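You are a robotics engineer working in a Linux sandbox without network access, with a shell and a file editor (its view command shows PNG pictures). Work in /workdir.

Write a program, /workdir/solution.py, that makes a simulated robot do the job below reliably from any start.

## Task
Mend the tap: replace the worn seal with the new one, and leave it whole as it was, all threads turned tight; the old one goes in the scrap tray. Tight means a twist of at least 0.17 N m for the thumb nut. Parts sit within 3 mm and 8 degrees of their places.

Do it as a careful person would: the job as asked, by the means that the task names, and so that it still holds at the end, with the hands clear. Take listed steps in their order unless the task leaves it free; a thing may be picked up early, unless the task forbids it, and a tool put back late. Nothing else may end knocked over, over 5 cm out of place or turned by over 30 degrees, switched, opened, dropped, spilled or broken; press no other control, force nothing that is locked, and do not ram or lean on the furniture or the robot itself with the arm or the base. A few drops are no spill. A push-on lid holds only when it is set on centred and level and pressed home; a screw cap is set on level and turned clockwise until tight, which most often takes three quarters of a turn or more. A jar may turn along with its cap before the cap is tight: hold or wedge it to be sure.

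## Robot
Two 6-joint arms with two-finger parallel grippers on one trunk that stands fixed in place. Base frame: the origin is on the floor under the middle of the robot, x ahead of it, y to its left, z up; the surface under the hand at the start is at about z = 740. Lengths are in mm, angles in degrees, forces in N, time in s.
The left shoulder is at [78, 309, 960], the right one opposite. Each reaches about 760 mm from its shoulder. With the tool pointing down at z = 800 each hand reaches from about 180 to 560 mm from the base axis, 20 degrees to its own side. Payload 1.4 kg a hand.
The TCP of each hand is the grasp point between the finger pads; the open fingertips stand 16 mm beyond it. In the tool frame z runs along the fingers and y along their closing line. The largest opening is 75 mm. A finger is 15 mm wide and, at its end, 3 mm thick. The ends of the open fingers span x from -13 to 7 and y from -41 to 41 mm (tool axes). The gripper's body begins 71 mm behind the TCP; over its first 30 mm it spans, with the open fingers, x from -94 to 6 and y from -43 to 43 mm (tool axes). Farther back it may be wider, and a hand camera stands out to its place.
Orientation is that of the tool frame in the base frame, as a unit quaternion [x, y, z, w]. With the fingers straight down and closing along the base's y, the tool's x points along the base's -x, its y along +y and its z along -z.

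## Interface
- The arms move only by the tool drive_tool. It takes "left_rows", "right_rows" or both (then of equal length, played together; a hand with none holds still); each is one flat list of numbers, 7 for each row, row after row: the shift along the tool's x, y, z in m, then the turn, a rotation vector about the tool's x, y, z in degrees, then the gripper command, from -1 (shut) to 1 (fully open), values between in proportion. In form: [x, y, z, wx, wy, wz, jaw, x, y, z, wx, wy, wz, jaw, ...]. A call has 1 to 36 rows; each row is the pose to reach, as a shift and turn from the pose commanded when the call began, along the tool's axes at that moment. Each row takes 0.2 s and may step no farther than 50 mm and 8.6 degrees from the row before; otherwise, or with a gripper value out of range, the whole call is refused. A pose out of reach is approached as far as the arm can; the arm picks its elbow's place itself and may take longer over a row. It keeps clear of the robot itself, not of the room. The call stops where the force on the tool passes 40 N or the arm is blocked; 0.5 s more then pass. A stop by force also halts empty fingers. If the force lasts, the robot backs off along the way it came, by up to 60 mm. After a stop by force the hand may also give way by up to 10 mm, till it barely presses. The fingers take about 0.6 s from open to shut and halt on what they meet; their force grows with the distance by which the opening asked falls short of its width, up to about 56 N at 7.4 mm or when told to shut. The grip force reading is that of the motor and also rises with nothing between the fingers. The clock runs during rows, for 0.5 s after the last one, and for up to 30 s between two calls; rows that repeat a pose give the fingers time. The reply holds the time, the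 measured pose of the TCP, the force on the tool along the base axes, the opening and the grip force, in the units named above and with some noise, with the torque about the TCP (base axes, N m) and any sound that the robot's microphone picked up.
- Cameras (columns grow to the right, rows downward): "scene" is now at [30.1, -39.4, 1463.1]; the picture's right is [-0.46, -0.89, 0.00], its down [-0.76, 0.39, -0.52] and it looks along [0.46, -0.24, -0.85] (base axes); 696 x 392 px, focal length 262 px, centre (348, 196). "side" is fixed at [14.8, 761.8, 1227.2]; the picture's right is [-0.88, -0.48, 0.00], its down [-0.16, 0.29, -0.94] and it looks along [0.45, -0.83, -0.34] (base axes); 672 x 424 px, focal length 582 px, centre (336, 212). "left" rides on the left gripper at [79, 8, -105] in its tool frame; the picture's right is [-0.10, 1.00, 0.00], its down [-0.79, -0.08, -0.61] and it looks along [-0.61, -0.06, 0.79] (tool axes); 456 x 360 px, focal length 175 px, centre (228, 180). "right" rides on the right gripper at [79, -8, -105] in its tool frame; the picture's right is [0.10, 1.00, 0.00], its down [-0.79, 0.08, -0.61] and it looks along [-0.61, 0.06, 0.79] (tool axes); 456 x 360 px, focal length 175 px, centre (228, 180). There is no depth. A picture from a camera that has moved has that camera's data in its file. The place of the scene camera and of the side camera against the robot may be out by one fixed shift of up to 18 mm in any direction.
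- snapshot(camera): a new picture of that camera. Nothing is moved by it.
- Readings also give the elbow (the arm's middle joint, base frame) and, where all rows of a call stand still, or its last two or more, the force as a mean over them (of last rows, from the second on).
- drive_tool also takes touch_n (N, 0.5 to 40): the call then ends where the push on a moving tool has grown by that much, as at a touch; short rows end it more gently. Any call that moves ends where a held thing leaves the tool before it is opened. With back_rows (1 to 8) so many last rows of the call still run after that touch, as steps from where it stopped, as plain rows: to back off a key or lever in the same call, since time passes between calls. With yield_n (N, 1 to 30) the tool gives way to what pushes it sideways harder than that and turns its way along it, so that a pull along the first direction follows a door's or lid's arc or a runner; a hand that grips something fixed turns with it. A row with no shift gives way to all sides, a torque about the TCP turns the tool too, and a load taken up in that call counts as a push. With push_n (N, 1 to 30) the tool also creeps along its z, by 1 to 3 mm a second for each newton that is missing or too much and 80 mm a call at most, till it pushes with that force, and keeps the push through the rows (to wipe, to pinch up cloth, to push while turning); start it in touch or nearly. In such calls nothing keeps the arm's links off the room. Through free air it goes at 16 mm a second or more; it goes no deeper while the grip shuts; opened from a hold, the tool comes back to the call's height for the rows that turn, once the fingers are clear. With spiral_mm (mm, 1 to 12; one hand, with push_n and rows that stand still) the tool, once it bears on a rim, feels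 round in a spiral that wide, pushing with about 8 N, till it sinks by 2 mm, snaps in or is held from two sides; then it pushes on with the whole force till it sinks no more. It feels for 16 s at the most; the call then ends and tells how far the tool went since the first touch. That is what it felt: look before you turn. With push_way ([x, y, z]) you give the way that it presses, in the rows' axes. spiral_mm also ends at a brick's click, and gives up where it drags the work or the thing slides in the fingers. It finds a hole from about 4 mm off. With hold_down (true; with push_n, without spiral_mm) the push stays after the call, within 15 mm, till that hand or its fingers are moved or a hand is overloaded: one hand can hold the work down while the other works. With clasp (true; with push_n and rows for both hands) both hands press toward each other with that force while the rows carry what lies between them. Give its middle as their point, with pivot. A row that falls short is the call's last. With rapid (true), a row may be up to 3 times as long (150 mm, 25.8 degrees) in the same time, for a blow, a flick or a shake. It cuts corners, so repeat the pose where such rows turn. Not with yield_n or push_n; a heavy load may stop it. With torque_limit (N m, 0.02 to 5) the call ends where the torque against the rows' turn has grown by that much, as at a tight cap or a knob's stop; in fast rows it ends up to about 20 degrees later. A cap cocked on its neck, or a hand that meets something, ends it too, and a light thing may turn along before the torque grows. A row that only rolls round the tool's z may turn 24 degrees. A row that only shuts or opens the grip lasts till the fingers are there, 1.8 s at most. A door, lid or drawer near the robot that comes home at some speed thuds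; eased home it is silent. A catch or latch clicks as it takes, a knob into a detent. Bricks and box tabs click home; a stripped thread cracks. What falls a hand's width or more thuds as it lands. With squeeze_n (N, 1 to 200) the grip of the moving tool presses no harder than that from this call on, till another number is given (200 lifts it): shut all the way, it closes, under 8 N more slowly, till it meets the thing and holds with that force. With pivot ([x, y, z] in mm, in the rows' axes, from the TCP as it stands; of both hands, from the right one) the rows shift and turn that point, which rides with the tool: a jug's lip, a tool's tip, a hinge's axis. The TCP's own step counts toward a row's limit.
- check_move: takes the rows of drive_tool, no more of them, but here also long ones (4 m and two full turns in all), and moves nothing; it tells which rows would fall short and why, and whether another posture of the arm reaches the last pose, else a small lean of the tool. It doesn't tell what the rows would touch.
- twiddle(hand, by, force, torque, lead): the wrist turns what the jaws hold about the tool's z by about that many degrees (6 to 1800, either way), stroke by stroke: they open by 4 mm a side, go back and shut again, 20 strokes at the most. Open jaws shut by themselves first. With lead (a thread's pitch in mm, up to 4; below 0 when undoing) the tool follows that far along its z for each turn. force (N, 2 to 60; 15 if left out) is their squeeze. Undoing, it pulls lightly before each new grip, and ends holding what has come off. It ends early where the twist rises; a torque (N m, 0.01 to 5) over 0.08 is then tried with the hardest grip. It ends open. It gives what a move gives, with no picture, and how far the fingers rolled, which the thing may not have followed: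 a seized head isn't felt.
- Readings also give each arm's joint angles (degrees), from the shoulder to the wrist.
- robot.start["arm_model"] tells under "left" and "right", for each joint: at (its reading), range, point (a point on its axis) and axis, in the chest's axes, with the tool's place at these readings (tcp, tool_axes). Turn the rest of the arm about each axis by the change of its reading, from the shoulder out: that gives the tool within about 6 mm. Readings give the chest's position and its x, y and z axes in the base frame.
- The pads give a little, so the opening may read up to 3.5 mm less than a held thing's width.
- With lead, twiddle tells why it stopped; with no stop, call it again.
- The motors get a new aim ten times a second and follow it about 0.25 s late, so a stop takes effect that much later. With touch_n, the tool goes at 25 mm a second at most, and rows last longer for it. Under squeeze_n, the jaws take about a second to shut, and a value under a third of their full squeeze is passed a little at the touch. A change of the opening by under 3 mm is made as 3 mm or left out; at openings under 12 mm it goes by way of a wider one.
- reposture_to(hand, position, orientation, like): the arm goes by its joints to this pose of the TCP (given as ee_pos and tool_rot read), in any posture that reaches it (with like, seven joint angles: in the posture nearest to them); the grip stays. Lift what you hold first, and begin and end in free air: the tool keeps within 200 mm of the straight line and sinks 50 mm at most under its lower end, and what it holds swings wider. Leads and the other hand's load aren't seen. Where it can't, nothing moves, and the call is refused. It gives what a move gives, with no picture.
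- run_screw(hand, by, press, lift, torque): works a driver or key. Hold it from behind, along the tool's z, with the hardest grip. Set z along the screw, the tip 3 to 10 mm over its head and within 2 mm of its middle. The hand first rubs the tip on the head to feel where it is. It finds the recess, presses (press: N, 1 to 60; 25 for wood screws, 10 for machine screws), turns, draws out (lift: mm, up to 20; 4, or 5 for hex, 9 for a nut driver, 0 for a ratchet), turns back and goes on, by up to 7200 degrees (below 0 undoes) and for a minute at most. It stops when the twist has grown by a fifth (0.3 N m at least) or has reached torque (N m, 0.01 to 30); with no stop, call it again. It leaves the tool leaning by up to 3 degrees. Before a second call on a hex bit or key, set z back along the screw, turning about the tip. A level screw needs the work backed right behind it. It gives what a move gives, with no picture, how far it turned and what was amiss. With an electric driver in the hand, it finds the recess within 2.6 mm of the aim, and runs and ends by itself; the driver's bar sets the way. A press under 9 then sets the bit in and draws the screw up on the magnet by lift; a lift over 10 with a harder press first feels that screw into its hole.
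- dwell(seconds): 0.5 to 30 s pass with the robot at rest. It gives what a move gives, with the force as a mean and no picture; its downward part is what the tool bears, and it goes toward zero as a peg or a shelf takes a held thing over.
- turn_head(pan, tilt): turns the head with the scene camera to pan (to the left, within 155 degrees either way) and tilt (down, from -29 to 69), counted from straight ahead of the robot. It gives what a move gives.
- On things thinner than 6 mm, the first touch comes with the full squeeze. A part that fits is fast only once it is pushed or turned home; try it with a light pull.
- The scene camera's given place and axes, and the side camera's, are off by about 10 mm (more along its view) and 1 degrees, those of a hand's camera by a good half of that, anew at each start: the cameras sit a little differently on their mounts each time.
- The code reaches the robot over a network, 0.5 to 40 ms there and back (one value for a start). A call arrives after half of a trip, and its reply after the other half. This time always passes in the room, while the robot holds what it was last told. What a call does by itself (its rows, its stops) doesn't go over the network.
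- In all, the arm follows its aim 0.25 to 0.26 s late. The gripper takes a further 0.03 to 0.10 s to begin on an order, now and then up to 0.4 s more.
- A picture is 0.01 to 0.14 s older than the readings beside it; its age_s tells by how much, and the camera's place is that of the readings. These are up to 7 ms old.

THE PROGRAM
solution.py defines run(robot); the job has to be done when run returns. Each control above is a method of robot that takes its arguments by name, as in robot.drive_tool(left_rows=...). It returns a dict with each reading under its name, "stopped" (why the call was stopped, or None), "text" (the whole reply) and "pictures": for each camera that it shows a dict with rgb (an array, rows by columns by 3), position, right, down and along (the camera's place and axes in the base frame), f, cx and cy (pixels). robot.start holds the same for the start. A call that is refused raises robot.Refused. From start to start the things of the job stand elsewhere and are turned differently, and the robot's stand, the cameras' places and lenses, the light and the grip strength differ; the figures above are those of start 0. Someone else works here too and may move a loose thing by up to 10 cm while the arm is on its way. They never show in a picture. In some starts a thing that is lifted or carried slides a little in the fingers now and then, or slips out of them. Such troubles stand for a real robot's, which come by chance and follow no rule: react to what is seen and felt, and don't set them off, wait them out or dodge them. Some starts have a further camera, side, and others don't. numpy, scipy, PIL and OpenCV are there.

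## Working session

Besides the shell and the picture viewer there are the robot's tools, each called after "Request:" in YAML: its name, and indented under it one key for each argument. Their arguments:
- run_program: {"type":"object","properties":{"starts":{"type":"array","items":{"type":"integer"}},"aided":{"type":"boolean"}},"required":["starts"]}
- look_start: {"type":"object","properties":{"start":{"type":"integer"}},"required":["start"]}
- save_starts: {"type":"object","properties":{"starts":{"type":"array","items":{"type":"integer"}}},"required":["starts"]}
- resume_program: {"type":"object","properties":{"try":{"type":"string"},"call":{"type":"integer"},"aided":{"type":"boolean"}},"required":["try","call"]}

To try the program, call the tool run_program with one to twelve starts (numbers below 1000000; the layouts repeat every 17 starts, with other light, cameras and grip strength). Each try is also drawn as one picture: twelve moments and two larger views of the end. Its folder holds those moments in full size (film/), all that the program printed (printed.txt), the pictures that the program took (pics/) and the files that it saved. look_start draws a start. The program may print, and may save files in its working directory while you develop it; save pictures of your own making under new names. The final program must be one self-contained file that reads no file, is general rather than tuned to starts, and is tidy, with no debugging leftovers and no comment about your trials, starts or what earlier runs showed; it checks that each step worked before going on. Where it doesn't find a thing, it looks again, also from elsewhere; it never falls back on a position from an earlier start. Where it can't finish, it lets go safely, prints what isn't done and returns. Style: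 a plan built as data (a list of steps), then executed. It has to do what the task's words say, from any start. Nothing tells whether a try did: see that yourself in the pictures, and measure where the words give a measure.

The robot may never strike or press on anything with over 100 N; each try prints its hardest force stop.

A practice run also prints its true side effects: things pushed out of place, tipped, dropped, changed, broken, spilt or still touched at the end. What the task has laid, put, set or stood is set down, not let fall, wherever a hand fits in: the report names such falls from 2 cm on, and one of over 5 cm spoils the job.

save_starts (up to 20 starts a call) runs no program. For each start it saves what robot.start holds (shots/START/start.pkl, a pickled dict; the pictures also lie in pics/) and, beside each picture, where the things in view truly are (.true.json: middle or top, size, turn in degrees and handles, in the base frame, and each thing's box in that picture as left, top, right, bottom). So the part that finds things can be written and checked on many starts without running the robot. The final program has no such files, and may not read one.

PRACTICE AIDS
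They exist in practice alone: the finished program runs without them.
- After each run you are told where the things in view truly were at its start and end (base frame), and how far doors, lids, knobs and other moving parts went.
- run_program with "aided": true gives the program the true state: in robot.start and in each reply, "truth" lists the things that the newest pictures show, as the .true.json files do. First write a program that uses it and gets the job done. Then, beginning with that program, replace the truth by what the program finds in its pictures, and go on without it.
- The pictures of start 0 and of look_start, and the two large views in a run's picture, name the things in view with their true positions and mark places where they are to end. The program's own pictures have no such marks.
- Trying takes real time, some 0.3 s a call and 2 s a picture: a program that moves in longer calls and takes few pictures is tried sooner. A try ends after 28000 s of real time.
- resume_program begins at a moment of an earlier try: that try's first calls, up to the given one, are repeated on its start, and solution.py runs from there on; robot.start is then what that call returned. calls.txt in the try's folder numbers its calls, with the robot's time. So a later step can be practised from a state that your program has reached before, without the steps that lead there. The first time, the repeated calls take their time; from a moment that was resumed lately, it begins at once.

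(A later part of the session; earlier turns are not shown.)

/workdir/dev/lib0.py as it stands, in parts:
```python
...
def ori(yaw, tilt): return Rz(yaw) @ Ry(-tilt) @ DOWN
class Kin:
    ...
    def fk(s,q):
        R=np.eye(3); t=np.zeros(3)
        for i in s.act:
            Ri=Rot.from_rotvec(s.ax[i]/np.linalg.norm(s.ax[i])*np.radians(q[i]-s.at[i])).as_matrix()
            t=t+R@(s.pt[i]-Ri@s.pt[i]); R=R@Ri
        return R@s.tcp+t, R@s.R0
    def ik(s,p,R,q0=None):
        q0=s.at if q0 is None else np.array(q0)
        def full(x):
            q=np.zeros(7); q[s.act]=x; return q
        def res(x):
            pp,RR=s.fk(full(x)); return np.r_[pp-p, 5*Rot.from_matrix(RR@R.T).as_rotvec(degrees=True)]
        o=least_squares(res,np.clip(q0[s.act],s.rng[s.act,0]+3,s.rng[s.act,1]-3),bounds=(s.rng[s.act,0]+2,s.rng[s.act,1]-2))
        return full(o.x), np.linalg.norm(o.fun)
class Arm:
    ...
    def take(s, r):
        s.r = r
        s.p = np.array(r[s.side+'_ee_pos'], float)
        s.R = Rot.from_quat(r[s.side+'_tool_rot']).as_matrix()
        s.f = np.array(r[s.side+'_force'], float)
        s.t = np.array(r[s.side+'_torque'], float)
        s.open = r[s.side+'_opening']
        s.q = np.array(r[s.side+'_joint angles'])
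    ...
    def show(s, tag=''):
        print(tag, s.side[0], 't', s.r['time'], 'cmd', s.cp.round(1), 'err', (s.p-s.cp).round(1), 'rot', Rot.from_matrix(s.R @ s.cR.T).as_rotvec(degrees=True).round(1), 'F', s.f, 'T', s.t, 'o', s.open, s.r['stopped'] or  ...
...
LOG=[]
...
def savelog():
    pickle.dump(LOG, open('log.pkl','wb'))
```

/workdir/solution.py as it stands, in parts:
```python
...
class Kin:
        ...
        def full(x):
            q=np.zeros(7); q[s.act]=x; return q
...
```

```bash
cd /workdir/dev; cat > t6.py <<'EOF'
from lib0 import *
log=pickle.load(open('../runs/004_start10/log.pkl','rb'))
st=pickle.load(open('../shots/10/start.pkl','rb'))
K=Kin(st,'left'); rec=log[-1][1]; act=K.act
D=[]
for qc,r in rec:
    q=np.array(r['left_joint angles']); p0,R0=K.fk(q); J=[]
    for j in act:
        d=np.zeros(7); d[j]=.01; p,R=K.fk(q+d); J.append(np.r_[(p-p0)/1000,Rot.from_matrix(R@R0.T).as_rotvec()]/np.radians(.01))
    D.append((np.array(J),np.radians((qc-q)[act]),np.r_[r['left_force'],r['left_torque']]))
def pred(x,mode):
    out=[]
    for J,dq,W in D:
        tau=-x[:6]*(dq+x[6:12]*.01)
        if mode=='inv': w=np.linalg.solve(J,tau)
        elif mode=='sep': w=np.r_[np.linalg.lstsq(J[:,:3],tau,rcond=None)[0],np.linalg.lstsq(J[:,3:],tau,rcond=None)[0]]
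        elif mode=='damp':
            Js=J*np.r_[1,1,1,[x[12]]*3]; w=np.linalg.solve(Js.T@Js+x[13]**2*np.eye(6),Js.T@tau)*np.r_[1,1,1,[x[12]]*3]
        out.append((w-W)*np.r_[1,1,1,20,20,20])
    return np.array(out)
for mode in ('inv','sep','damp'):
    o=least_squares(lambda x:pred(x,mode).ravel(),np.r_[80,80,80,20,10,10,np.zeros(6),1,.05])
    print(mode,o.x.round(2),pred(o.x,mode).std(0).round(2))
print(np.array([d[2] for d in D])[[7,13,17,23,27,33,39]])
EOF
python3 t6.py
```

```text
inv [ 5.15  5.72  6.01 10.39  2.71  8.06  0.07 -1.02 -1.66 -0.79 -0.19 -0.1   1.    0.05] [5.66 2.25 1.23 1.02 1.75 0.54]
sep [ 5.19 37.06 35.94 47.32  8.14 16.01  0.    0.53 -1.18  0.71 -0.19 -0.1   1.    0.05] [3.93 1.32 2.3  1.05 2.09 0.53]
damp [195.59  21.01 347.11 337.59 226.38 371.37   0.03  -1.32   0.28  -0.14  -0.18  -0.1    0.06  -0.38] [1.79 1.09 0.99 0.63 0.65 0.53]
[[  8.1   -2.8    1.5   -0.03  -0.04  -0.1 ]
 [ -7.8    3.6   -2.     0.05   0.04   0.1 ]
 [ -8.2    2.6   -0.6    0.05   0.07   0.09]
 [-10.4    4.    -2.9    0.02   0.04   0.1 ]
 [ -0.4    1.2    0.4    0.04  -0.04  -0.05]
 [  6.    -1.4    0.    -0.08  -0.07  -0.08]
 [  6.3   -2.8    0.3   -0.08  -0.06  -0.1 ]]
```

```bash
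cd /workdir; cat dev/lib0.py > solution.py; cat >> solution.py <<'EOF'
BAND=np.array([.3,1.35,0,.7,.85,.75,.6])
def jrows(A,qs):
    rows=[]
    for q in qs:
        p,Rm=A.kin.fk(q)
        rows+=list(A.cR.T@(p-A.cp)/1000)+list(Rot.from_matrix(A.cR.T@Rm).as_rotvec(degrees=True))+[A.jaw]
    r=A.robot.drive_tool(**{A.side+'_rows':[float(x) for x in rows]})
    A.take(r); A.cp,A.cR=p,Rm
def run(robot):
    L, R = Arm(robot,'left'), Arm(robot,'right')
    rng=np.random.default_rng(0)
    rec=[]
    for A,p0,R0 in ((L,np.array([440,250,930.]),ori(-10,20)),(R,np.array([440,-250,930.]),ori(10,20))):
        r=robot.reposture_to(hand=A.side,position=[float(x) for x in p0],orientation=[float(x) for x in Rot.from_matrix(R0).as_quat()])
        A.take(r); A.cp,A.cR=p0,R0; A.show(); print(r['text'][:200])
        q0,_=A.kin.ik(p0,R0,A.q); qc=q0.copy()
        for k in range(45):
            before=A.q.copy()
            way=np.where(np.abs(before-q0)>1.5,-np.sign(before-q0),rng.choice([-1,1],7))
            step=rng.uniform(-0.1,1.2,7); step[2]=0
            new=before+way*(step+BAND); new[2]=0
            jrows(A,[(qc+new)/2,new,new,new]); qc=new
            rec.append((A.side,before,new,A.q.copy(),way))
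    LOG.append(rec); savelog()
EOF
```

```text
(no output)
```

Request:
run_program:
  starts: [11]
  aided: true

```text
start 11: the program ran to its end; ended at 120 s after 92 calls; force stops 0; side effects: none; picture: runs/007_start11/film.png
truly, at the start (base frame, mm): new seal middle [424.0, 202.0, 758.0], turned -169.0 degrees; valve body middle [416.0, 34.0, 819.0], turned -90.0 degrees; nozzle flange middle [422.0, 50.0, 865.0], turned -90.0 degrees; thumb nut middle [422.0, 96.0, 853.0], turned -90.0 degrees; thumb nut middle [422.0, 4.0, 853.0], turned -90.0 degrees; tap scrap top [422.0, -215.0, 756.0], turned -90.0 degrees; scrap tray middle [422.0, -215.0, 766.0], turned -90.0 degrees; tap stand middle [422.0, 50.0, 804.0], turned -90.0 degrees; green parts board middle [422.0, 50.0, 746.0], turned -90.0 degrees
truly, at the end (base frame, mm): new seal middle [424.0, 202.0, 758.0], turned -169.0 degrees; valve body middle [416.0, 34.0, 819.0], turned -90.0 degrees; nozzle flange middle [422.0, 50.0, 865.0], turned -90.0 degrees; thumb nut middle [422.0, 96.0, 853.0], turned -90.0 degrees; thumb nut middle [422.0, 4.0, 853.0], turned -90.0 degrees; tap scrap top [422.0, -215.0, 756.0], turned -90.0 degrees; scrap tray middle [422.0, -215.0, 766.0], turned -90.0 degrees; tap stand middle [422.0, 50.0, 804.0], turned -90.0 degrees; green parts board middle [422.0, 50.0, 746.0], turned -90.0 degrees; tap leaflet middle [721.0, 86.0, 873.0], turned -76.0 degrees; blue work t-shirt middle [605.0, 618.0, 784.0], its own corners (two of the hem, then the upper outer ends) [[699.0, 627.0, 745.0], [594.0, 599.0, 742.0], [685.0, 747.0, 752.0], [674.0, 558.0, 741.0]], the middle of its top edge [494.0, 650.0, 745.0], 12% lying open
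 l t 1.0 cmd [440. 250. 930.] err [-17.9   0.3   2.1] rot [-0.1  4.4  3.4] F [1.5 0.6 1.8] T [-0.06  0.09  0.06] o 74.9  J [ 7.5 16.1  0.  96.4 51.8 89.6  1.1]
time: 1.0
left_ee_pos: [422.1, 250.3, 932.1]
left_tool_rot: [0.056, 0.989, -0.014, 0.136]
left_force: [1.5, 0.6, 1.8]
left_torque: [-0.06, 0.09, 0.06]
left_opening: 74.9
left_grip_force: 0.0
left_join
 r t 61.0 cmd [ 440. -250.  930.] err [-12.7  -0.1   4.6] rot [ 0.6  3.  -4.3] F [ 1.7 -0.9  2.5] T [ 0.05  0.07 -0.07] o 74.9  J [ 7.4 16.   0.  96.1 50.8 89.6  1.8]
time: 61.0
left_ee_pos: [424.5, 253.7, 928.6]
left_tool_rot: [0.098, 0.983, -0.012, 0.158]
left_force: [7.1, 0.7, 1.6]
left_torque: [-0.04, 0.11, 0.04]
left_opening: 74.9
left_grip_force: 0.1
left_joi
```

```bash
cd /workdir/dev; cat > t7.py <<'EOF'
import pickle,numpy as np,glob
np.set_printoptions(suppress=True, linewidth=220, precision=2)
rec=pickle.load(open(sorted(glob.glob('../runs/*/log.pkl'))[-1],'rb'))[0]
for side in ('left','right'):
  R=[r for r in rec if r[0]==side]
  for j in (0,1,3,4,5,6):
    a=np.array([((r[2]-r[1])[j]*r[4][j],(r[3]-r[1])[j]*r[4][j],r[4][j]) for r in R])
    out=[]
    for w in (1,-1):
        b=a[a[:,2]==w]; m=b[:,1]>0.25; lead=b[m,0]-b[m,1]
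        out.append(f'way {w}: lead {lead.mean():.2f}+-{lead.std():.2f} n={m.sum()} slope {np.polyfit(b[m,0],lead,1)[0]:.2f} stuck up to {b[~m,0].max() if (~m).any() else 0:.2f} moved from {b[m,0].min():.2f}')
    print(side,j,' | '.join(out))
    if side=='left' and j in(1,4):
        b=a[np.argsort(a[:,0]*1+10*a[:,2])]; print(' '.join(f'{x:.1f}>{y:.1f}' for x,y,w in b))
EOF
python3 t7.py
```

```text
left 0 way 1: lead 0.37+-0.11 n=15 slope 0.08 stuck up to 0.50 moved from 0.60 | way -1: lead 0.37+-0.15 n=20 slope -0.01 stuck up to 0.70 moved from 0.31
left 1 way 1: lead 0.98+-0.16 n=16 slope -0.15 stuck up to 0.00 moved from 1.36 | way -1: lead 1.30+-0.15 n=25 slope 0.09 stuck up to 1.70 moved from 1.40
1.4>0.2 1.4>0.3 1.4>0.2 1.5>0.2 1.5>0.3 1.6>0.3 1.7>0.4 1.7>0.2 1.7>0.3 1.8>0.6 1.9>0.3 1.9>0.7 1.9>0.4 1.9>0.7 1.9>0.6 2.0>0.8 2.0>0.8 2.0>0.7 2.0>0.4 2.1>0.8 2.1>0.9 2.1>0.8 2.2>0.8 2.3>1.2 2.3>1.0 2.4>0.9 2.5>1.1 2.5>1.0 2.5>1.5 1.4>0.3 1.4>0.5 1.5>0.3 1.5>0.6 1.7>0.3 1.9>1.0 2.0>1.0 2.0>1.0 2.1>1.1 2.2>1.3 2.3>1.3 2.4>1.5 2.5>1.7 2.5>1.6 2.5>1.8 2.5>1.5
left 3 way 1: lead 0.78+-0.21 n=15 slope 0.17 stuck up to 1.25 moved from 0.97 | way -1: lead 0.89+-0.17 n=11 slope 0.03 stuck up to 1.42 moved from 1.21
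left 4 way 1: lead 0.58+-0.15 n=13 slope 0.31 stuck up to 1.26 moved from 0.78 | way -1: lead 0.74+-0.34 n=21 slope 0.29 stuck up to 1.15 moved from 1.03
0.8>0.1 0.8>0.2 0.8>-0.1 0.9>-0.0 0.9>-0.0 0.9>0.1 1.0>0.1 1.0>0.3 1.0>0.3 1.1>0.5 1.1>0.4 1.2>-0.0 1.2>0.6 1.3>0.4 1.3>0.7 1.4>0.7 1.5>1.9 1.6>1.0 1.6>0.9 1.7>0.7 1.7>0.7 1.7>0.6 1.8>1.1 1.8>1.1 1.8>0.7 1.8>0.9 1.9>0.6 1.9>1.2 2.0>1.5 0.8>0.2 0.8>0.6 0.8>0.2 0.8>0.4 1.3>0.2 1.3>0.7 1.5>1.0 1.5>0.9 1.6>0.9 1.7>1.0 1.7>1.2 1.7>1.0 1.8>1.2 1.8>1.0 1.9>1.4 2.0>1.3
left 5 way 1: lead 0.66+-0.12 n=18 slope 0.01 stuck up to 0.91 moved from 0.89 | way -1: lead 0.62+-0.12 n=18 slope -0.00 stuck up to 0.99 moved from 1.00
left 6 way 1: lead 0.47+-0.13 n=19 slope 0.07 stuck up to 0.75 moved from 0.68 | way -1: lead 0.46+-0.23 n=20 slope -0.02 stuck up to 0.81 moved from 0.54
right 0 way 1: lead 0.30+-0.14 n=21 slope 0.20 stuck up to 0.70 moved from 0.26 | way -1: lead 0.35+-0.11 n=18 slope 0.24 stuck up to 0.24 moved from 0.43
right 1 way 1: lead 1.06+-0.18 n=20 slope -0.03 stuck up to 1.36 moved from 1.25 | way -1: lead 1.14+-0.21 n=18 slope 0.06 stuck up to 1.75 moved from 1.36
right 3 way 1: lead 0.55+-0.23 n=13 slope 0.46 stuck up to 0.90 moved from 0.77 | way -1: lead 0.95+-0.17 n=12 slope 0.43 stuck up to 1.56 moved from 1.19
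right 4 way 1: lead 0.70+-0.16 n=18 slope 0.34 stuck up to 0.75 moved from 0.91 | way -1: lead 0.59+-0.36 n=22 slope 0.44 stuck up to 1.12 moved from 0.90
right 5 way 1: lead 0.52+-0.13 n=22 slope 0.09 stuck up to 0.92 moved from 0.76 | way -1: lead 0.54+-0.10 n=18 slope 0.05 stuck up to 0.83 moved from 0.79
right 6 way 1: lead 0.71+-0.12 n=12 slope 0.15 stuck up to 1.03 moved from 1.09 | way -1: lead 0.52+-0.33 n=17 slope 0.38 stuck up to 1.07 moved from 1.02
```

```bash
mkdir -p /workdir/src; cd /workdir/src; cat > a_geo.py <<'EOF'
"""Mend the filling tap: strip it down to the seal, swap the seal, build it up again and tighten it.

Lengths are in mm and angles in degrees. The work is planned in the stand's frame: its origin lies on the
board under the middle of the tap, z is up, the studs stand along y and the lever is on the side of -x.
The arms are soft and misread their place, so every pose that matters comes from the hand cameras, by
fitting the edges of simple solids to the pictures.
"""
import itertools

import cv2
import numpy as np
from scipy.ndimage import gaussian_filter1d
from scipy.spatial.transform import Rotation


class Trouble(Exception):
    """A step did not work."""


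# ---------------------------------------------------------------- poses

UP = np.array([0.0, 0.0, 1.0])


def pose(p=(0, 0, 0), R=None):
    T = np.eye(4)
    T[:3, 3] = p
    if R is not None:
        T[:3, :3] = R
    return T


def inv(T):
    return pose(-T[:3, :3].T @ T[:3, 3], T[:3, :3].T)


def apply(T, P):
    return np.asarray(P, float) @ T[:3, :3].T + T[:3, 3]


def rot(v):
    return cv2.Rodrigues(np.radians(np.asarray(v, float)))[0]


def rotvec(R):
    return Rotation.from_matrix(R[:3, :3]).as_rotvec(degrees=True)


def nudge(T, d, about=None):
    """T turned by d[3:] about a point and shifted by d[:3], all in the outer frame."""
    about = T[:3, 3] if about is None else np.asarray(about, float)
    R = rot(d[3:])
    return pose(R @ (T[:3, 3] - about) + about + d[:3], R @ T[:3, :3])


def gap(A, B):
    """The nudge that takes B to A."""
    return np.r_[A[:3, 3] - B[:3, 3], rotvec(A[:3, :3] @ B[:3, :3].T)]


def raised(T, dz):
    return pose(T[:3, 3] + dz * UP, T[:3, :3])


def flat(x, y, z=0.0, yaw=0.0):
    return pose((x, y, z), rot(yaw * UP))


def yaw_of(T):
    return np.degrees(np.arctan2(-T[0, 1], T[1, 1]))


def lean_of(T):
    return np.degrees(np.arccos(np.clip(T[2, 2], -1, 1)))


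def hand_pose(point, yaw, tilt):
    """The fingers down at a point, closing level, reaching out by tilt toward the heading yaw."""
    return pose(point, rot(yaw * UP) @ rot((0, 180 - tilt, 0)))


def both(R):
    """A turn of axes, for shifts and turns alike."""
    return np.kron(np.eye(2), R[:3, :3])


def norm(v):
    return np.linalg.norm(v, axis=-1)


EOF
cat > b_shapes.py <<'EOF'
# ---------------------------------------------------------------- shapes

def oblong(hx, hy, r=0.0, at=(0, 0), n=5):
    corners = np.array([(1, 1), (-1, 1), (-1, -1), (1, -1)], float)
    if r == 0:
        return corners * (hx, hy) + at
    arcs = np.radians(90 * np.arange(4)[:, None] + np.linspace(0, 90, n))
    rounded = (corners * (hx - r, hy - r))[:, None] + r * np.stack([np.cos(arcs), np.sin(arcs)], -1)
    return rounded.reshape(-1, 2) + at


def disc(r, at=(0, 0), n=32):
    a = np.arange(n) * 2 * np.pi / n
    return np.c_[np.cos(a), np.sin(a)] * r * (0.5 + 0.5 / np.cos(np.pi / n)) + at


class Solid:
    """A convex prism or frustum. cue tells how its outline looks in a picture, crease how its inner edges do."""

    def __init__(self, outline, z0, z1, cue=None, crease=None, top=None, T=None, step=3.0, foot=True, rim=True,
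                 name=''):
        self.cue, self.crease, self.name = cue, crease, name
        n = len(outline)
        lo = np.c_[outline, np.full(n, z0)]
        hi = np.c_[outline if top is None else top, np.full(n, z1)]
        after = np.roll(np.arange(n), -1)
        sides = np.cross(lo[after] - lo, hi - lo)
        normals = np.vstack([sides / norm(sides)[:, None], UP, -UP])
        anchors = np.vstack([lo, hi[0], lo[0]])
        edges = [(hi[i], hi[after[i]], i, n) for i in range(n) if rim]
        edges += [(lo[i], lo[after[i]], i, n + 1) for i in range(n) if foot]
        edges += [(lo[i], hi[i], (i - 1) % n, i) for i in range(n) if z1 - z0 > 3]
        points, tangents, faces = [], [], []
        for a, b, face, other in edges:
            k = max(1, round(norm(b - a) / step))
            points.append(a + (b - a) * ((np.arange(k) + 0.5) / k)[:, None])
            tangents += [(b - a) / norm(b - a)] * k
            faces += [(face, other)] * k
        T = np.eye(4) if T is None else T
        self.points, self.corners = apply(T, np.vstack(points)), apply(T, np.vstack([lo, hi]))
        self.tangents, self.normals = np.array(tangents) @ T[:3, :3].T, normals @ T[:3, :3].T
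        self.faces = np.array(faces)
        self.offsets = (self.normals * apply(T, anchors)).sum(1)
        self.sharp = (self.normals[self.faces[:, 0]] * self.normals[self.faces[:, 1]]).sum(1) < 0.6
        self.middle = self.corners.mean(0)
        self.radius = norm(self.corners - self.middle).max()

    def hides(self, eye, P, margin=-0.3):
        """Which of the points P lie behind this solid, grown by margin, as seen from eye."""
        hidden = np.zeros(len(P), bool)
        rays = P - eye
        near = norm(np.cross(rays, self.middle - eye)) < (self.radius + 3 + margin) * norm(rays)
        slope = rays[near] @ self.normals.T
        with np.errstate(divide='ignore', invalid='ignore'):
            t = (self.offsets + margin - self.normals @ eye) / slope
        enter, leave = np.where(slope < 0, t, -np.inf).max(1), np.where(slope > 0, t, np.inf).min(1)
        hidden[near] = (enter < leave) & (enter < 1) & (leave > 0)
        return hidden

    def distance(self, P):
        return (P @ self.normals.T - self.offsets).max(1)


STUD_Y = 46.0
STUD_TOP = 104.0
SEAT_Z = {'seal': 42.0, 'body': 50.0, 'flange': 84.0, 'nut': 93.0}
TRAY_Y = -265.0

STAND = [
    Solid(oblong(130, 350), -12, 0, 'green', step=10, name='board'),
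    Solid(oblong(55.2, 75.2, 3.5, n=3), 2.8, 16, 'on green', name='base'),
    Solid(oblong(5, 40.4, at=(-43.1, 0)), 17.9, 18, 'light', 'light', foot=False, name='label'),
    Solid(disc(16), 16, 36),
    Solid(oblong(23.1, 56.1, 8), 36, 46, 'any', 'any', name='low'),
] + [Solid(disc(3, (0, y), 12), 46, STUD_TOP) for y in (STUD_Y, -STUD_Y)]

SHAPES = {
    'tray': [Solid(oblong(40.9, 49.9, 9), 0, 27.5, 'red', top=oblong(45.5, 54.5, 9), name='tray')],
    'nut': [Solid(disc(11.9), 3, 16, 'brass', name='nut')],
    'flange': [
        Solid(oblong(23.1, 56.1, 8), 0.2, 9.1, 'any', 'any', name='plate'),
        Solid(disc(13.9), 9, 14, 'any', 'any', foot=False, name='collar'),
        Solid(disc(8.9), 14, 57, 'any', foot=False, name='nozzle'),
    ],
    'body': [
        Solid(disc(21), 0, 34),
        Solid(oblong(8, 55), 10, 26),
        Solid(oblong(2.8, 28.8, at=(-29.5, -58.1)), 10.8, 26.7, 'red', name='lever'),
        Solid(oblong(1.5, 20, at=(-29.5, -12)), 12, 25),
        Solid(oblong(8, 7, at=(-28, 0)), 12, 25),
    ],
    'seal': [Solid(disc(18), 0, 12, 'any', 'any', name='ring')],
}

# The hand's frame has the tool's axes and lies at the middle of the pads' ends, a little past the TCP.
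PADS = pose((-4, 0, 9))
# Sections of a finger in the tool's frame: z, back x, front x, thickness.
FINGER = [(16, -7.5, 2.9, 2.5), (8, -15.3, 3.0, 4.2), (-2, -22.8, 3.2, 5.7), (-14, -30.1, 3.3, 8.5),
          (-30, -38.8, 3.5, 15.3), (-50, -70.0, 3.8, 23.4), (-66, -90.0, 4.0, 30.0)]


def fingers(opening):
    solids = []
    for side in (1, -1):
        cuts = [oblong((front - back) / 2, t / 2, at=((front + back) / 2, side * (opening + t) / 2))
                for _, back, front, t in FINGER]
        for i in range(len(FINGER) - 1):
            solids.append(Solid(cuts[i + 1], FINGER[i + 1][0], FINGER[i][0], 'dark' if i < 4 else None, top=cuts[i],
                                T=inv(PADS), step=1.5, foot=False, rim=i == 0))
    return solids + [Solid(oblong(52, 62, at=(-44, 0)), -130, -58, T=inv(PADS), step=15)]


EOF
cat > c_vision.py <<'EOF'
# ---------------------------------------------------------------- pictures

# Weights of red, green and blue that fall from the inside of an outline to its outside.
CUES = {'green': (-0.5, 1, -0.5), 'on green': (0.5, -1, 0.5), 'red': (1, -0.7, -0.3), 'brass': (0.8, 0.1, -0.9),
        'light': (0.4, 0.3, 0.3), 'dark': (-0.4, -0.3, -0.3)}


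class Picture:
    def __init__(self, data):
        self.rgb = np.asarray(data['rgb'])
        self.image = self.rgb.astype(np.float32)
        self.focal = float(data['f'])
        self.centre = np.array([data['cx'], data['cy']], float) - 0.5
        axes = np.column_stack([data['right'], data['down'], data['along']])
        self.read = pose(data['position'], Rotation.from_matrix(axes).as_matrix())
        self.size = np.array(self.rgb.shape[1::-1])

    def project(self, P):
        return self.focal * P[..., :2] / np.maximum(P[..., 2:], 1e-3) + self.centre

    def ray(self, uv):
        uv = np.asarray(uv, float)
        return np.concatenate([(uv - self.centre) / self.focal, np.ones(uv.shape[:-1] + (1,))], -1)

    def shows(self, P, margin=3):
        uv = self.project(P)
        return (P[..., 2] > 25) & (uv > margin).all(-1) & (uv < self.size - 1 - margin).all(-1)

    def sample(self, uv):
        uv = uv.astype(np.float32)
        return cv2.remap(self.image, uv[..., 0], uv[..., 1], cv2.INTER_CUBIC, borderMode=cv2.BORDER_REPLICATE)


def unhidden(P, groups, margin):
    """Which points of the camera's frame no solid hides; groups holds (solids, pose in the camera's frame)."""
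    free = np.ones(len(P), bool)
    for solids, T in groups:
        back = inv(T)
        local = apply(back, P)
        for solid in solids:
            free[free] = ~solid.hides(back[:3, 3], local[free], margin)
    return free


def outline(pic, solids, T, others=()):
    """The edge points that a thing at T in the camera's frame shows, with their outward normals in the picture."""
    eye = inv(T)[:3, 3]
    points, tangents, middles, cues, who = [], [], [], [], []
    for solid in solids:
        front = (solid.normals @ eye > solid.offsets)[solid.faces]
        for chosen, cue in ((front[:, 0] != front[:, 1], solid.cue), (front.all(1) & solid.sharp, solid.crease)):
            if cue:
                points.append(solid.points[chosen])
                tangents.append(solid.tangents[chosen])
                middles.append(np.tile(solid.middle, (chosen.sum(), 1)))
                cues += [cue] * chosen.sum()
                who += [solid.name] * chosen.sum()
    points = np.vstack(points)
    P = apply(T, points)
    seen = pic.shows(P)
    seen[seen] = unhidden(P[seen], [(solids, T)], -0.3)
    seen[seen] = unhidden(P[seen], others, 0.8)
    planes = np.cross(P, np.vstack(tangents) @ T[:3, :3].T)
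    planes *= -np.sign((planes * apply(T, np.vstack(middles))).sum(1))[:, None]
    edges = dict(point=points, uv=pic.project(P), cue=np.array(cues), who=np.array(who),
                 normal=planes[:, :2] / np.maximum(norm(planes[:, :2]), 1e-9)[:, None])
    return {key: value[seen] for key, value in edges.items()}


def seek(pic, edges, reach):
    """How far along each normal the likeliest edge lies, in pixels, and how clear it is (0 to 1)."""
    t = np.arange(-reach - 2, reach + 2.01, 0.5)
    line = edges['uv'][:, None] + edges['normal'][:, None] * t[:, None]
    along = (edges['normal'][:, ::-1] * (1, -1))[:, None]
    profile = sum(pic.sample(line + k * along) for k in (-1, 0, 1)) / 3
    fall = -2 * gaussian_filter1d(profile, 1.3, axis=1, order=1)
    strength = norm(fall) / 1.7
    for cue, weights in CUES.items():
        strength[edges['cue'] == cue] = fall[edges['cue'] == cue] @ weights
    strength = strength[:, 3:-3] / np.sqrt(np.maximum(profile.mean((1, 2)), 25) / 100)[:, None]
    t, mid = t[4:-4], strength[:, 1:-1]
    peak = (mid >= strength[:, :-2]) & (mid > strength[:, 2:]) & (mid > 2)
    merit = np.where(peak, np.sqrt(np.abs(mid)) * np.exp(-0.5 * (t / (0.8 * reach)) ** 2), 0)
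    best, rows = merit.argmax(1), np.arange(len(merit))
    a, b, c = (strength[rows, best + k] for k in range(3))
    found = merit.max(1) > 0
    offset = t[best] + 0.25 * (a - c) / np.minimum(a - 2 * b + c, -1e-6)
    return np.where(found, offset, 0), np.where(found, np.minimum(b / 8, 1), 0)


def sensitivity(pic, P, normals, about):
    """How far each edge point moves along its normal for a nudge about a point."""
    g = np.c_[normals, -(normals * P[:, :2]).sum(1) / P[:, 2]] * (pic.focal / P[:, 2:])
    return np.c_[g, np.radians(np.cross(P - about, g))]


class Fit:
    """The pose of a thing in a camera's frame, from its edges and from a guess with the covariance spread.

    Nudges are taken about the thing's origin. score is the share of its visible edges that were found.
    """

    def __init__(self, pic, solids, guess, spread, reaches, others=(), start=None):
        self.T = guess if start is None else start
        self.score, self.count, self.gain = 0.0, 0, np.zeros((6, 6))
        belief = np.linalg.inv(spread)
        for reach in reaches:
            edges = outline(pic, solids, self.T, others)
            coloured = edges['cue'] != 'any'
            if reach > 5 and coloured.sum() > 20:
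                edges = {key: value[coloured] for key, value in edges.items()}
            if len(edges['uv']) < 8:
                self.score, self.count = 0.0, 0
                return
            offset, clear = seek(pic, edges, reach)
            goal = edges['uv'] + edges['normal'] * offset[:, None]
            for scale in reach * np.array([0.5, 0.35, 0.25, 0.25]):
                P = apply(self.T, edges['point'])
                miss = ((goal - pic.project(P)) * edges['normal']).sum(1)
                J = sensitivity(pic, P, edges['normal'], self.T[:3, 3])
                weight = 0.25 * clear / (scale * (1 + (miss / scale) ** 2)) ** 2
                self.gain = J.T @ (J * weight[:, None])
                pull = J.T @ (weight * miss) + belief @ gap(guess, self.T)
                self.T = nudge(self.T, np.linalg.solve(self.gain + belief, pull))
            self.score = np.mean((clear > 0.3) & (np.abs(miss) < 0.8))
            self.count = len(miss)


def spread_of(sigmas, axes):
    """The covariance of a nudge with these errors along and about the given axes."""
    return both(axes) @ np.diag(np.square(sigmas)) @ both(axes).T


EOF
cat > d_arm.py <<'EOF'
# ---------------------------------------------------------------- arms

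FRICTION = np.array([0.32, 1.15, 0.75, 0.65, 0.6, 0.55])  # how far each joint trails its command
PLAY = np.array([0.2, 0.1, 0.1, 0.1, 0.12, 0.15])
SLIP = np.array([0.12, 0.16, 0.2, 0.2, 0.12, 0.15])  # how unevenly each joint comes to rest
WIDEST = 75.0


class Arm:
    """One arm: its kinematics, and moves in the stand's frame that lead each joint by its friction."""

    def __init__(self, rig, side, index):
        start = rig.robot.start
        model = start['arm_model'][side]
        chest = pose(start['chest position'], np.transpose(start['chest axes']))
        self.rig, self.robot, self.side = rig, rig.robot, side
        self.sign = 1 if side == 'left' else -1
        self.errors = slice(6 * index, 6 * index + 6)
        self.used = [i for i, (low, high) in enumerate(model['range']) if high > low]
        self.zero = np.array(model['at'])[self.used]
        self.limits = np.array(model['range'])[self.used]
        self.pivots = apply(chest, np.array(model['point'])[self.used])
        axes = np.array(model['axis'])[self.used] @ chest[:3, :3].T
        self.axes = axes / norm(axes)[:, None]
        tool_axes = Rotation.from_matrix(np.transpose(model['tool_axes'])).as_matrix()
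        self.home = chest @ pose(model['tcp'], tool_axes) @ PADS
        self.note(start)
        self.command = self.forward(self.q)[0]
        self.mount_read = inv(Picture(start['pictures'][side]).read) @ self.forward(self.q)[0]
        self.mount = self.mount_read
        self.sag, self.way = np.zeros(6), np.zeros(6)
        self.jaw = WIDEST
        self.travel = np.zeros(6)
        self.held = None

    # ---- kinematics in the base frame

    def forward(self, q):
        """The hand's pose at these joint angles, and its nudge for a degree of each joint."""
        T, axes, pivots = np.eye(4), [], []
        for axis, pivot, angle in zip(self.axes, self.pivots, q - self.zero):
            axes.append(T[:3, :3] @ axis)
            pivots.append(apply(T, pivot))
            R = rot(axis * angle)
            T = T @ pose(pivot - R @ pivot, R)
        T = T @ self.home
        return T, np.c_[np.radians(np.cross(axes, T[:3, 3] - pivots)), axes].T

    def inverse(self, goal, q):
        """The joint angles near q that reach the goal, or None."""
        for _ in range(40):
            T, J = self.forward(q)
            miss = gap(goal, T)
            if norm(miss) < 0.02:
                inside = (q > self.limits[:, 0] + 3) & (q < self.limits[:, 1] - 3)
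                return q if inside.all() and q[2] > 22 else None
            step = np.linalg.solve(J.T @ J + 1e-3 * np.eye(6), J.T @ miss)
            q = q + step * min(1, 15 / np.abs(step).max())
        return None

    def note(self, reply):
        q = np.array(reply[self.side + '_joint angles'], float)[self.used]
        T, J = self.forward(q)
        tcp = (T @ inv(PADS))[:3, 3]
        fine = J[:3].T @ np.linalg.solve(J[:3] @ J[:3].T + 10 * np.eye(3), reply[self.side + '_ee_pos'] - tcp)
        self.q = q + fine
        self.opening = float(reply[self.side + '_opening'])
        self.force = np.array(reply[self.side + '_force'], float)
        self.torque = np.array(reply[self.side + '_torque'], float)

    # ---- poses in the stand's frame

    @property
    def error(self):
        return self.rig.state[self.errors]

    @property
    def pose(self):
        return inv(self.rig.stand) @ self.forward(self.q + self.error)[0]

    def joints(self, T, near=None):
        """The readings at which the hand truly is at T, or None."""
        q = self.inverse(self.rig.stand @ T, (self.q if near is None else near) + self.error)
        return None if q is None else q - self.error

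    def heading(self, point):
        """The direction from the arm's base to a point."""
        d = np.asarray(point)[:2] - apply(inv(self.rig.stand), self.pivots[0])[:2]
        return np.degrees(np.arctan2(d[1], d[0]))

    # ---- moves

    def send(self, commands, jaws, **options):
        """Play joint commands with these openings as rows; returns why the call was stopped, or None."""
        rows, last = [], self.command
        for q, jaw in zip(commands, jaws):
            T = self.forward(q)[0]
            d = gap(T, last)
            pieces = int(max(norm(d[:3]) / 46, norm(d[3:]) / 8.3)) + 1
            rows += [(nudge(last, d * (k + 1) / pieces), jaw) for k in range(pieces)]
            last = T
        for first in range(0, len(rows), 36):
            frame, numbers = PADS @ inv(self.command), []
            for T, jaw in rows[first:first + 36]:
                step = frame @ T @ inv(PADS)
                numbers += [*(step[:3, 3] / 1000), *rotvec(step), 2 * jaw / WIDEST - 1]
            before = self.q
            reply = self.robot.drive_tool(**{self.side + '_rows': [float(x) for x in numbers]}, **options)
            self.note(reply)
            self.command, self.jaw = T, jaw
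            self.travel += np.abs(self.q - before)
            if reply['stopped']:
                self.command = self.forward(self.q + self.sag)[0]
                self.way = np.zeros(6)
                return reply['stopped']
        return None

    def reset(self, T):
        """Go by the joints to a pose in the base frame; from then on the commanded pose is known."""
        tcp = T @ inv(PADS)
        like = np.zeros(7)
        like[self.used] = self.q
        self.note(self.robot.reposture_to(hand=self.side, position=tcp[:3, 3].tolist(), like=like.tolist(),
                                          orientation=Rotation.from_matrix(tcp[:3, :3]).as_quat().tolist()))
        self.command, self.way = T, np.zeros(6)

    def route(self, poses, step, turn):
        """Joint angles along straight lines through the poses."""
        path, last, q = [], self.pose, self.q
        for T in poses:
            d = gap(T, last)
            pieces = int(max(norm(d[:3]) / step, norm(d[3:]) / turn)) + 1
            for k in range(pieces):
                q = self.joints(nudge(last, d * (k + 1) / pieces), q)
                if q is None:
                    raise Trouble(f'the {self.side} hand cannot reach its goal')
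                path.append(q)
            last = T
        return path

    def lead(self, path):
        """The commands that draw the joints along a path against their friction."""
        commands, at = [], self.q
        for q in path:
            moves = np.abs(q - at) > 0.15
            self.way = np.where(moves, np.sign(q - at), self.way)
            at = np.where(moves, q, at)
            commands.append(q + self.sag + self.way * FRICTION)
        return commands

    def move(self, *poses, step=25.0, turn=6.0, jaw=None, rest=2, free=True, **options):
        """Move through the poses. In free air, what is left to the goal is learnt as sag."""
        before = self.q
        path = self.route(poses, step, turn)
        commands = self.lead(path)
        commands += commands[-1:] * rest
        stopped = self.send(commands, [self.jaw if jaw is None else jaw] * len(commands), **options)
        if free and rest and not stopped:
            moved = np.abs(self.q - before) > 0.5
            self.sag += 0.3 * moved * np.clip(path[-1] - self.q, -1, 1)
        return stopped

    def grip(self, jaw, rows=4, **options):
        """Set the fingers while the joints rest in the middle of their friction."""
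        self.way = np.zeros(6)
        return self.send([self.q + self.sag] * rows, [jaw] * rows, **options)

    def settle(self, goal, within=0.8, height=1.2, lean=1.5, point=(0, 0, 0), tries=6):
        """Bring a point of the hand to where it is at the goal, moving as few joints as will do."""
        scale = 1 / np.array([within, within, height, lean, lean, lean])
        offset = pose(point)
        urge = np.zeros(6)
        for _ in range(tries):
            miss = gap(goal @ offset, self.pose @ offset) * scale
            if norm(miss[:2]) < 1 and abs(miss[2]) < 1 and norm(miss[3:]) < 1.3:
                return True
            J = both(inv(self.rig.stand)) @ self.forward(self.q + self.error)[1]
            J[:3] += np.radians(np.cross(J[3:].T, self.pose[:3, :3] @ offset[:3, 3])).T
            J *= scale[:, None]
            choices = []
            for joints in map(list, itertools.chain(*(itertools.combinations(range(6), n) for n in range(1, 7)))):
                step = np.zeros(6)
                step[joints] = np.linalg.lstsq(J[:, joints], miss, rcond=None)[0]
                cost = norm(miss - J @ step) ** 2 + np.sum((J * SLIP)[:, joints] ** 2)
                choices.append((cost, tuple(step)))
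            step = np.array(min(choices)[1])
            before, way = self.q, np.sign(step)
            urge = np.where(way == self.way, urge, 0)
            self.way = way
            if self.send([self.q + self.sag + step + way * (FRICTION + urge)] * 3, [self.jaw] * 3):
                return False
            stuck = (way != 0) & ((self.q - before) * way < 0.08)
            urge = np.where(stuck, urge + 0.15, 0)
        return False


EOF
cat > e_rig.py <<'EOF'
# ---------------------------------------------------------------- what is known

class Part:
    """A loose thing: at its pose in the stand's frame, or at its grip in the frame of the hand that holds it."""

    def __init__(self, name, kind, home):
        self.name, self.kind, self.solids, self.home = name, kind, SHAPES[kind], home
        self.rest, self.arm, self.grip = home, None, None

    @property
    def pose(self):
        return self.rest if self.arm is None else self.arm.pose @ self.grip


class Rig:
    """The arms, the parts, and a Kalman filter over the joints' reading errors and the place of the stand."""

    def __init__(self, robot):
        self.robot = robot
        self.state = np.zeros(16)
        self.spread = np.diag(np.square(np.r_[np.tile([1.0, 2, 3, 3, 2, 2], 2), 12, 12, 10, 2]))
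        self.left, self.right = Arm(self, 'left', 0), Arm(self, 'right', 1)
        self.parts = {}

    @property
    def stand(self):
        return flat(*self.state[12:])

    def things(self, view, arm, but=None):
        """What may hide something in a picture of this arm's camera; view is the stand's pose in that camera."""
        groups = [(part.solids, view @ part.pose) for part in self.parts.values()
                  if part is not but and part.pose is not None]
        for other in (self.left, self.right):
            groups.append((fingers(other.opening), view @ other.pose))
        return groups if but is None else groups + [(STAND, view)]

    def view(self, arm):
        return arm.mount @ inv(arm.pose)

    def snapshot(self, camera):
        return Picture(self.robot.snapshot(camera=camera)['pictures'][camera])

    def look(self, arm):
        """Take a picture with a hand's camera and learn from it where the hand truly is."""
        pic = self.snapshot(arm.side)
        arm.q = arm.inverse(pic.read @ arm.mount_read, arm.q)
        drift = np.minimum(0.02 * arm.travel, 0.6) + PLAY * np.minimum(arm.travel + 0.5, 1.2)
        self.spread[arm.errors, arm.errors] += np.diag(drift ** 2)
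        arm.travel = np.zeros(6)
        guess, state = self.view(arm), self.state
        J = np.zeros((6, 16))
        for i in [*range(16)[arm.errors], 12, 13, 14, 15]:
            self.state = state + 0.01 * np.eye(16)[i]
            J[:, i] = gap(self.view(arm), guess) / 0.01
        self.state = state
        spread = J @ self.spread @ J.T + np.diag([0.01] * 3 + [0.001] * 3)
        doubt = 3 * np.sqrt(np.trace(spread[:2, :2])) * pic.focal / norm(guess[:3, 3])
        reaches = [r for r in (30, 24, 16, 10, 6) if r < max(doubt, 8)] + [4, 3, 2, 2]
        fit = Fit(pic, STAND, guess, spread, reaches, self.things(guess, arm))
        pic.fit = fit
        if fit.score < 0.5:
            raise Trouble('the stand is not recognised in the picture')
        kalman = self.spread @ J.T @ np.linalg.inv(spread)
        for _ in range(3):
            self.state = self.state + kalman @ gap(fit.T, self.view(arm))
        self.spread -= kalman @ (spread - np.linalg.inv(np.linalg.inv(spread) + 0.3 * fit.gain)) @ kalman.T
        return pic

    def calibrate(self, arm, pic):
        """Find where the fingers are in the camera's frame."""
        spread = spread_of([4, 4, 4, 0.4, 0.4, 0.4], np.eye(3))
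        fit = Fit(pic, fingers(arm.opening), arm.mount_read, spread, [14, 12, 10, 8, 6, 4, 3, 2, 2])
        arm.mount = fit.T
        return fit

    def locate(self, part, arm, pic, sigmas, reaches=(6, 4, 3, 2, 2)):
        """Fit a part near where it is believed to be; sigmas are its errors in the stand's axes."""
        view = self.view(arm)
        return Fit(pic, part.solids, view @ part.pose, spread_of(sigmas, view), reaches, self.things(view, arm, part))


EOF
cat > ../dev/dbg.py <<'EOF'
import pickle, time
np.set_printoptions(suppress=True, linewidth=200, precision=2)
LOG = []
class Spy:
    def __init__(s, robot): s.r = robot; s.start = robot.start; s.Refused = robot.Refused; s.last = robot.start; s.truth = robot.start.get('truth'); s.n = 0; s.time = robot.start.get('time', 0)
    def __getattr__(s, name):
        f = getattr(s.r, name)
        def call(**kw):
            r = f(**kw); s.n += 1
            if name != 'snapshot': s.last = r; s.time = r.get('time', s.time)
            if 'truth' in r: s.truth = r['truth']
            if r.get('stopped'): print('   STOPPED', s.n, r['stopped'])
            for l in r['text'].split('\n'):
                if name != 'snapshot' and not l.startswith(('time', 'left', 'right', 'chest', 'head')): print('   TEXT', s.n, l)
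            return r
        return call
def say(rig, *a): print(f'[{rig.robot.n} {rig.robot.time:.0f}s]', *a)
def keep(rig, arm, pic, tag):
    LOG.append(dict(tag=tag, n=rig.robot.n, side=arm.side, rgb=pic.rgb, read=pic.read, focal=pic.focal, centre=pic.centre, view=rig.view(arm), mount=arm.mount, opening=arm.opening, q=arm.q.copy(), state=rig.state.copy(),
                    parts={k: p.pose for k, p in rig.parts.items()}, truth=rig.robot.truth, hands={a.side: (a.pose, a.opening) for a in (rig.left, rig.right)}))
def dump(): pickle.dump(LOG, open('log.pkl', 'wb'))
def truth(rig, name): return [t for t in rig.robot.truth or [] if t['name'] == name]
def tshow(rig, *names):
    for t in rig.robot.truth or []:
        if t['name'] in names: print('     truth', t['name'], t['centre'], t['yaw'], t['tilt'])
EOF
cat > ../dev/exp1.py <<'EOF'
def start_aided(robot):
    robot = Spy(robot); rig = Rig(robot)
    c = truth(rig, 'tap stand')[0]['centre']
    rig.state[12:] = c[0], c[1], 752, 0
    P = rig.parts
    P['tray'] = Part('tray', 'tray', flat(0, TRAY_Y))
    P['body'] = Part('body', 'body', flat(0, 0, 50)); P['flange'] = Part('flange', 'flange', flat(0, 0, 84))
    P['nutL'] = Part('nutL', 'nut', flat(0, 46, 93)); P['nutR'] = Part('nutR', 'nut', flat(0, -46, 93))
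    for arm in (rig.left, rig.right):
        arm.reset(hand_pose((290, arm.sign * 360, 970), 0, 10))
    return rig
def look(rig, arm, tag=''):
    before = arm.pose
    pic = rig.look(arm); keep(rig, arm, pic, tag)
    say(rig, 'look', tag, 'jump', gap(arm.pose, before), 'score', round(pic.fit.score, 2), pic.fit.count, 'err', arm.error)
    return pic
def run(robot):
    rig = start_aided(robot)
    try: body(rig)
    finally: dump()
def body(rig):
    arm = rig.left; robot = rig.robot; nut = rig.parts['nutL']
    arm.move(hand_pose((40, 200, 110), -10, 15))
    pic = rig.snapshot('left'); f = rig.calibrate(arm, pic); say(rig, 'mount', gap(inv(arm.mount_read) @ arm.mount, np.eye(4)), f.score)
    look(rig, arm, 'cal')
    arm.move(hand_pose((0, 120, 160), -20, 0), hand_pose((0, 46, 150), -5, 0), jaw=40)
    pic = look(rig, arm, 'above')
    f = rig.locate(nut, arm, pic, [2, 2, 1, .1, .1, .1]); say(rig, 'nut', gap(inv(rig.view(arm)) @ f.T, nut.pose), f.score)
    for z in (122, 103):
        goal = hand_pose((0, 46, z), -5, 0)
        arm.move(goal, step=8); say(rig, 'moved', gap(arm.pose, goal), arm.force)
        n = robot.n; ok = arm.settle(goal); say(rig, 'settled', ok, robot.n - n, gap(arm.pose, goal), arm.sag)
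        pic = look(rig, arm, 'z')
        f = rig.locate(nut, arm, pic, [2, 2, 1, .1, .1, .1]); say(rig, 'nut', gap(inv(rig.view(arm)) @ f.T, nut.pose), f.score)
        n = robot.n; ok = arm.settle(goal); say(rig, 'settled', ok, robot.n - n, gap(arm.pose, goal), arm.sag)
    arm.grip(0, squeeze_n=25); say(rig, 'gripped', arm.opening, robot.last['left_grip_force'], gap(arm.pose, goal), arm.force, arm.torque)
    look(rig, arm, 'grip')
    for k in range(3):
        r = robot.twiddle(hand='left', by=-360, force=25, lead=-2); arm.note(r)
        say(rig, 'twiddled', arm.opening, gap(arm.pose, goal), arm.force, arm.torque)
        arm.travel += 20
        look(rig, arm, 'tw'); tshow(rig, 'thumb nut')
        if arm.opening < 26: break
EOF
cat > ../build.sh <<'EOF'
#!/bin/bash
# usage: build.sh extra files...
cd /workdir; cat src/[a-e]_*.py "$@" > solution.py; python3 -m py_compile solution.py
EOF
chmod +x ../build.sh; ../build.sh dev/dbg.py dev/exp1.py
```

```text
(no output)
```

Request:
run_program:
  starts: [16]
  aided: true

```text
start 16: the program ran to its end; ended at 89 s after 28 calls; force stops 0; side effects: none; picture: runs/008_start16/film.png
truly, at the start (base frame, mm): new seal middle [453.0, 295.0, 758.0], turned 57.0 degrees; valve body middle [416.0, 84.0, 819.0], turned -90.0 degrees; nozzle flange middle [422.0, 100.0, 865.0], turned -90.0 degrees; thumb nut middle [422.0, 146.0, 853.0], turned -90.0 degrees; thumb nut middle [422.0, 54.0, 853.0], turned -90.0 degrees; tap scrap top [422.0, -165.0, 756.0], turned -90.0 degrees; tap stand middle [422.0, 100.0, 804.0], turned -90.0 degrees; scrap tray middle [422.0, -165.0, 766.0], turned -90.0 degrees; green parts board middle [422.0, 100.0, 746.0], turned -90.0 degrees
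truly, at the end (base frame, mm): new seal middle [453.0, 295.0, 758.0], turned 57.0 degrees; valve body middle [416.0, 84.0, 819.0], turned -90.0 degrees; nozzle flange middle [422.0, 100.0, 865.0], turned -90.0 degrees; thumb nut middle [422.0, 146.0, 853.0], turned -69.0 degrees; thumb nut middle [422.0, 54.0, 853.0], turned -90.0 degrees; tap scrap top [422.0, -165.0, 756.0], turned -90.0 degrees; tap stand middle [422.0, 100.0, 804.0], turned -90.0 degrees; green parts board middle [422.0, 100.0, 746.0], turned -90.0 degrees; tap leaflet middle [703.0, -23.0, 873.0], turned -82.0 degrees; scrap tray middle [422.0, -165.0, 766.0], turned -90.0 degrees
[4 5s] mount [-1.71 -3.21 -6.68 -0.03  0.   -0.01] 0.987012987012987
[5 5s] look cal jump [-6.17  3.01 -1.59 -1.2   3.99  2.33] score 0.92 330 err [-0.59  0.89  0.07  3.06 -0.92  1.65]
[7 8s] look above jump [ 0.26 -0.87  0.6   0.02 -0.12 -0.02] score 0.94 340 err [-0.5   0.82 -0.04  3.17 -0.89  1.7 ]
[7 8s] nut [ 0.01  0.03 -0.07 -0.    0.    0.  ] 0.8
[8 10s] moved [ 1.57 -0.74 -0.42  0.12 -0.04 -0.05] [0.2 0.  2.8]
[14 16s] settled False 6 [ 0.57 -0.35  0.45  0.45  0.03 -0.51] [-0.07 -0.01 -0.17 -0.02 -0.01 -0.04]
[15 16s] look z jump [-0.17 -0.6  -0.44  0.17  0.06 -0.16] score 0.97 320 err [-0.4   0.86 -0.1   3.28 -0.8   1.58]
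[15 16s] nut [ 0.16  0.11 -0.02 -0.    0.    0.  ] 0.925
[18 20s] settled True 3 [ 0.48  0.25  0.44  0.59  0.13 -0.85] [-0.07 -0.01 -0.17 -0.02 -0.01 -0.04]
[19 22s] moved [-0.42 -0.01  1.3   0.09 -0.32 -0.25] [ 0.3 -0.8  3.1]
[22 25s] settled True 3 [ 0.22 -0.24  1.14  0.13 -0.53 -0.63] [-0.07 -0.01 -0.28  0.03 -0.01  0.  ]
[23 25s] look z jump [ 0.1  -0.79  0.24  0.01 -0.06  0.01] score 0.96 316 err [-0.29  0.83 -0.1   3.24 -0.79  1.65]
[23 25s] nut [ 0.07  0.02  0.   -0.    0.    0.  ] 0.8
[24 26s] settled True 1 [ 0.26 -0.64  0.97  0.21 -0.55 -0.32] [-0.07 -0.01 -0.28  0.03 -0.01  0.  ]
[25 27s] gripped 24.1 18.8 [ 0.26  0.18  1.9   0.34 -0.56 -0.38] [-1.8  0.9 -0.2] [-0.16 -0.05  0.03]
[26 27s] look grip jump [ 0.09 -0.18 -0.5   0.11  0.01 -0.05] score 0.96 308 err [-0.28  0.89 -0.27  3.41 -0.76  1.59]
   STOPPED 27 the grip shut on nothing
   TEXT 27 fingers rolled: -3.0
   TEXT 27 strokes: 1
   TEXT 27 stopped: the grip shut on nothing
[27 89s] twiddled 0.0 [ 8.13  0.5  16.89 -3.71 -0.9  86.93] [0.8 0.2 1.8] [-0.02 -0.02  0.03]
[28 89s] look tw jump [ 2.22 -3.97  0.49 -0.27 -0.26  0.27] score 0.86 253 err [-0.01  1.4  -1.19  3.52 -0.9   2.11]
     truth thumb nut [422.0, 146.0, 853.0] -69.0 0
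     truth thumb nut [422.0, 54.0, 853.0] -90.0 0
```

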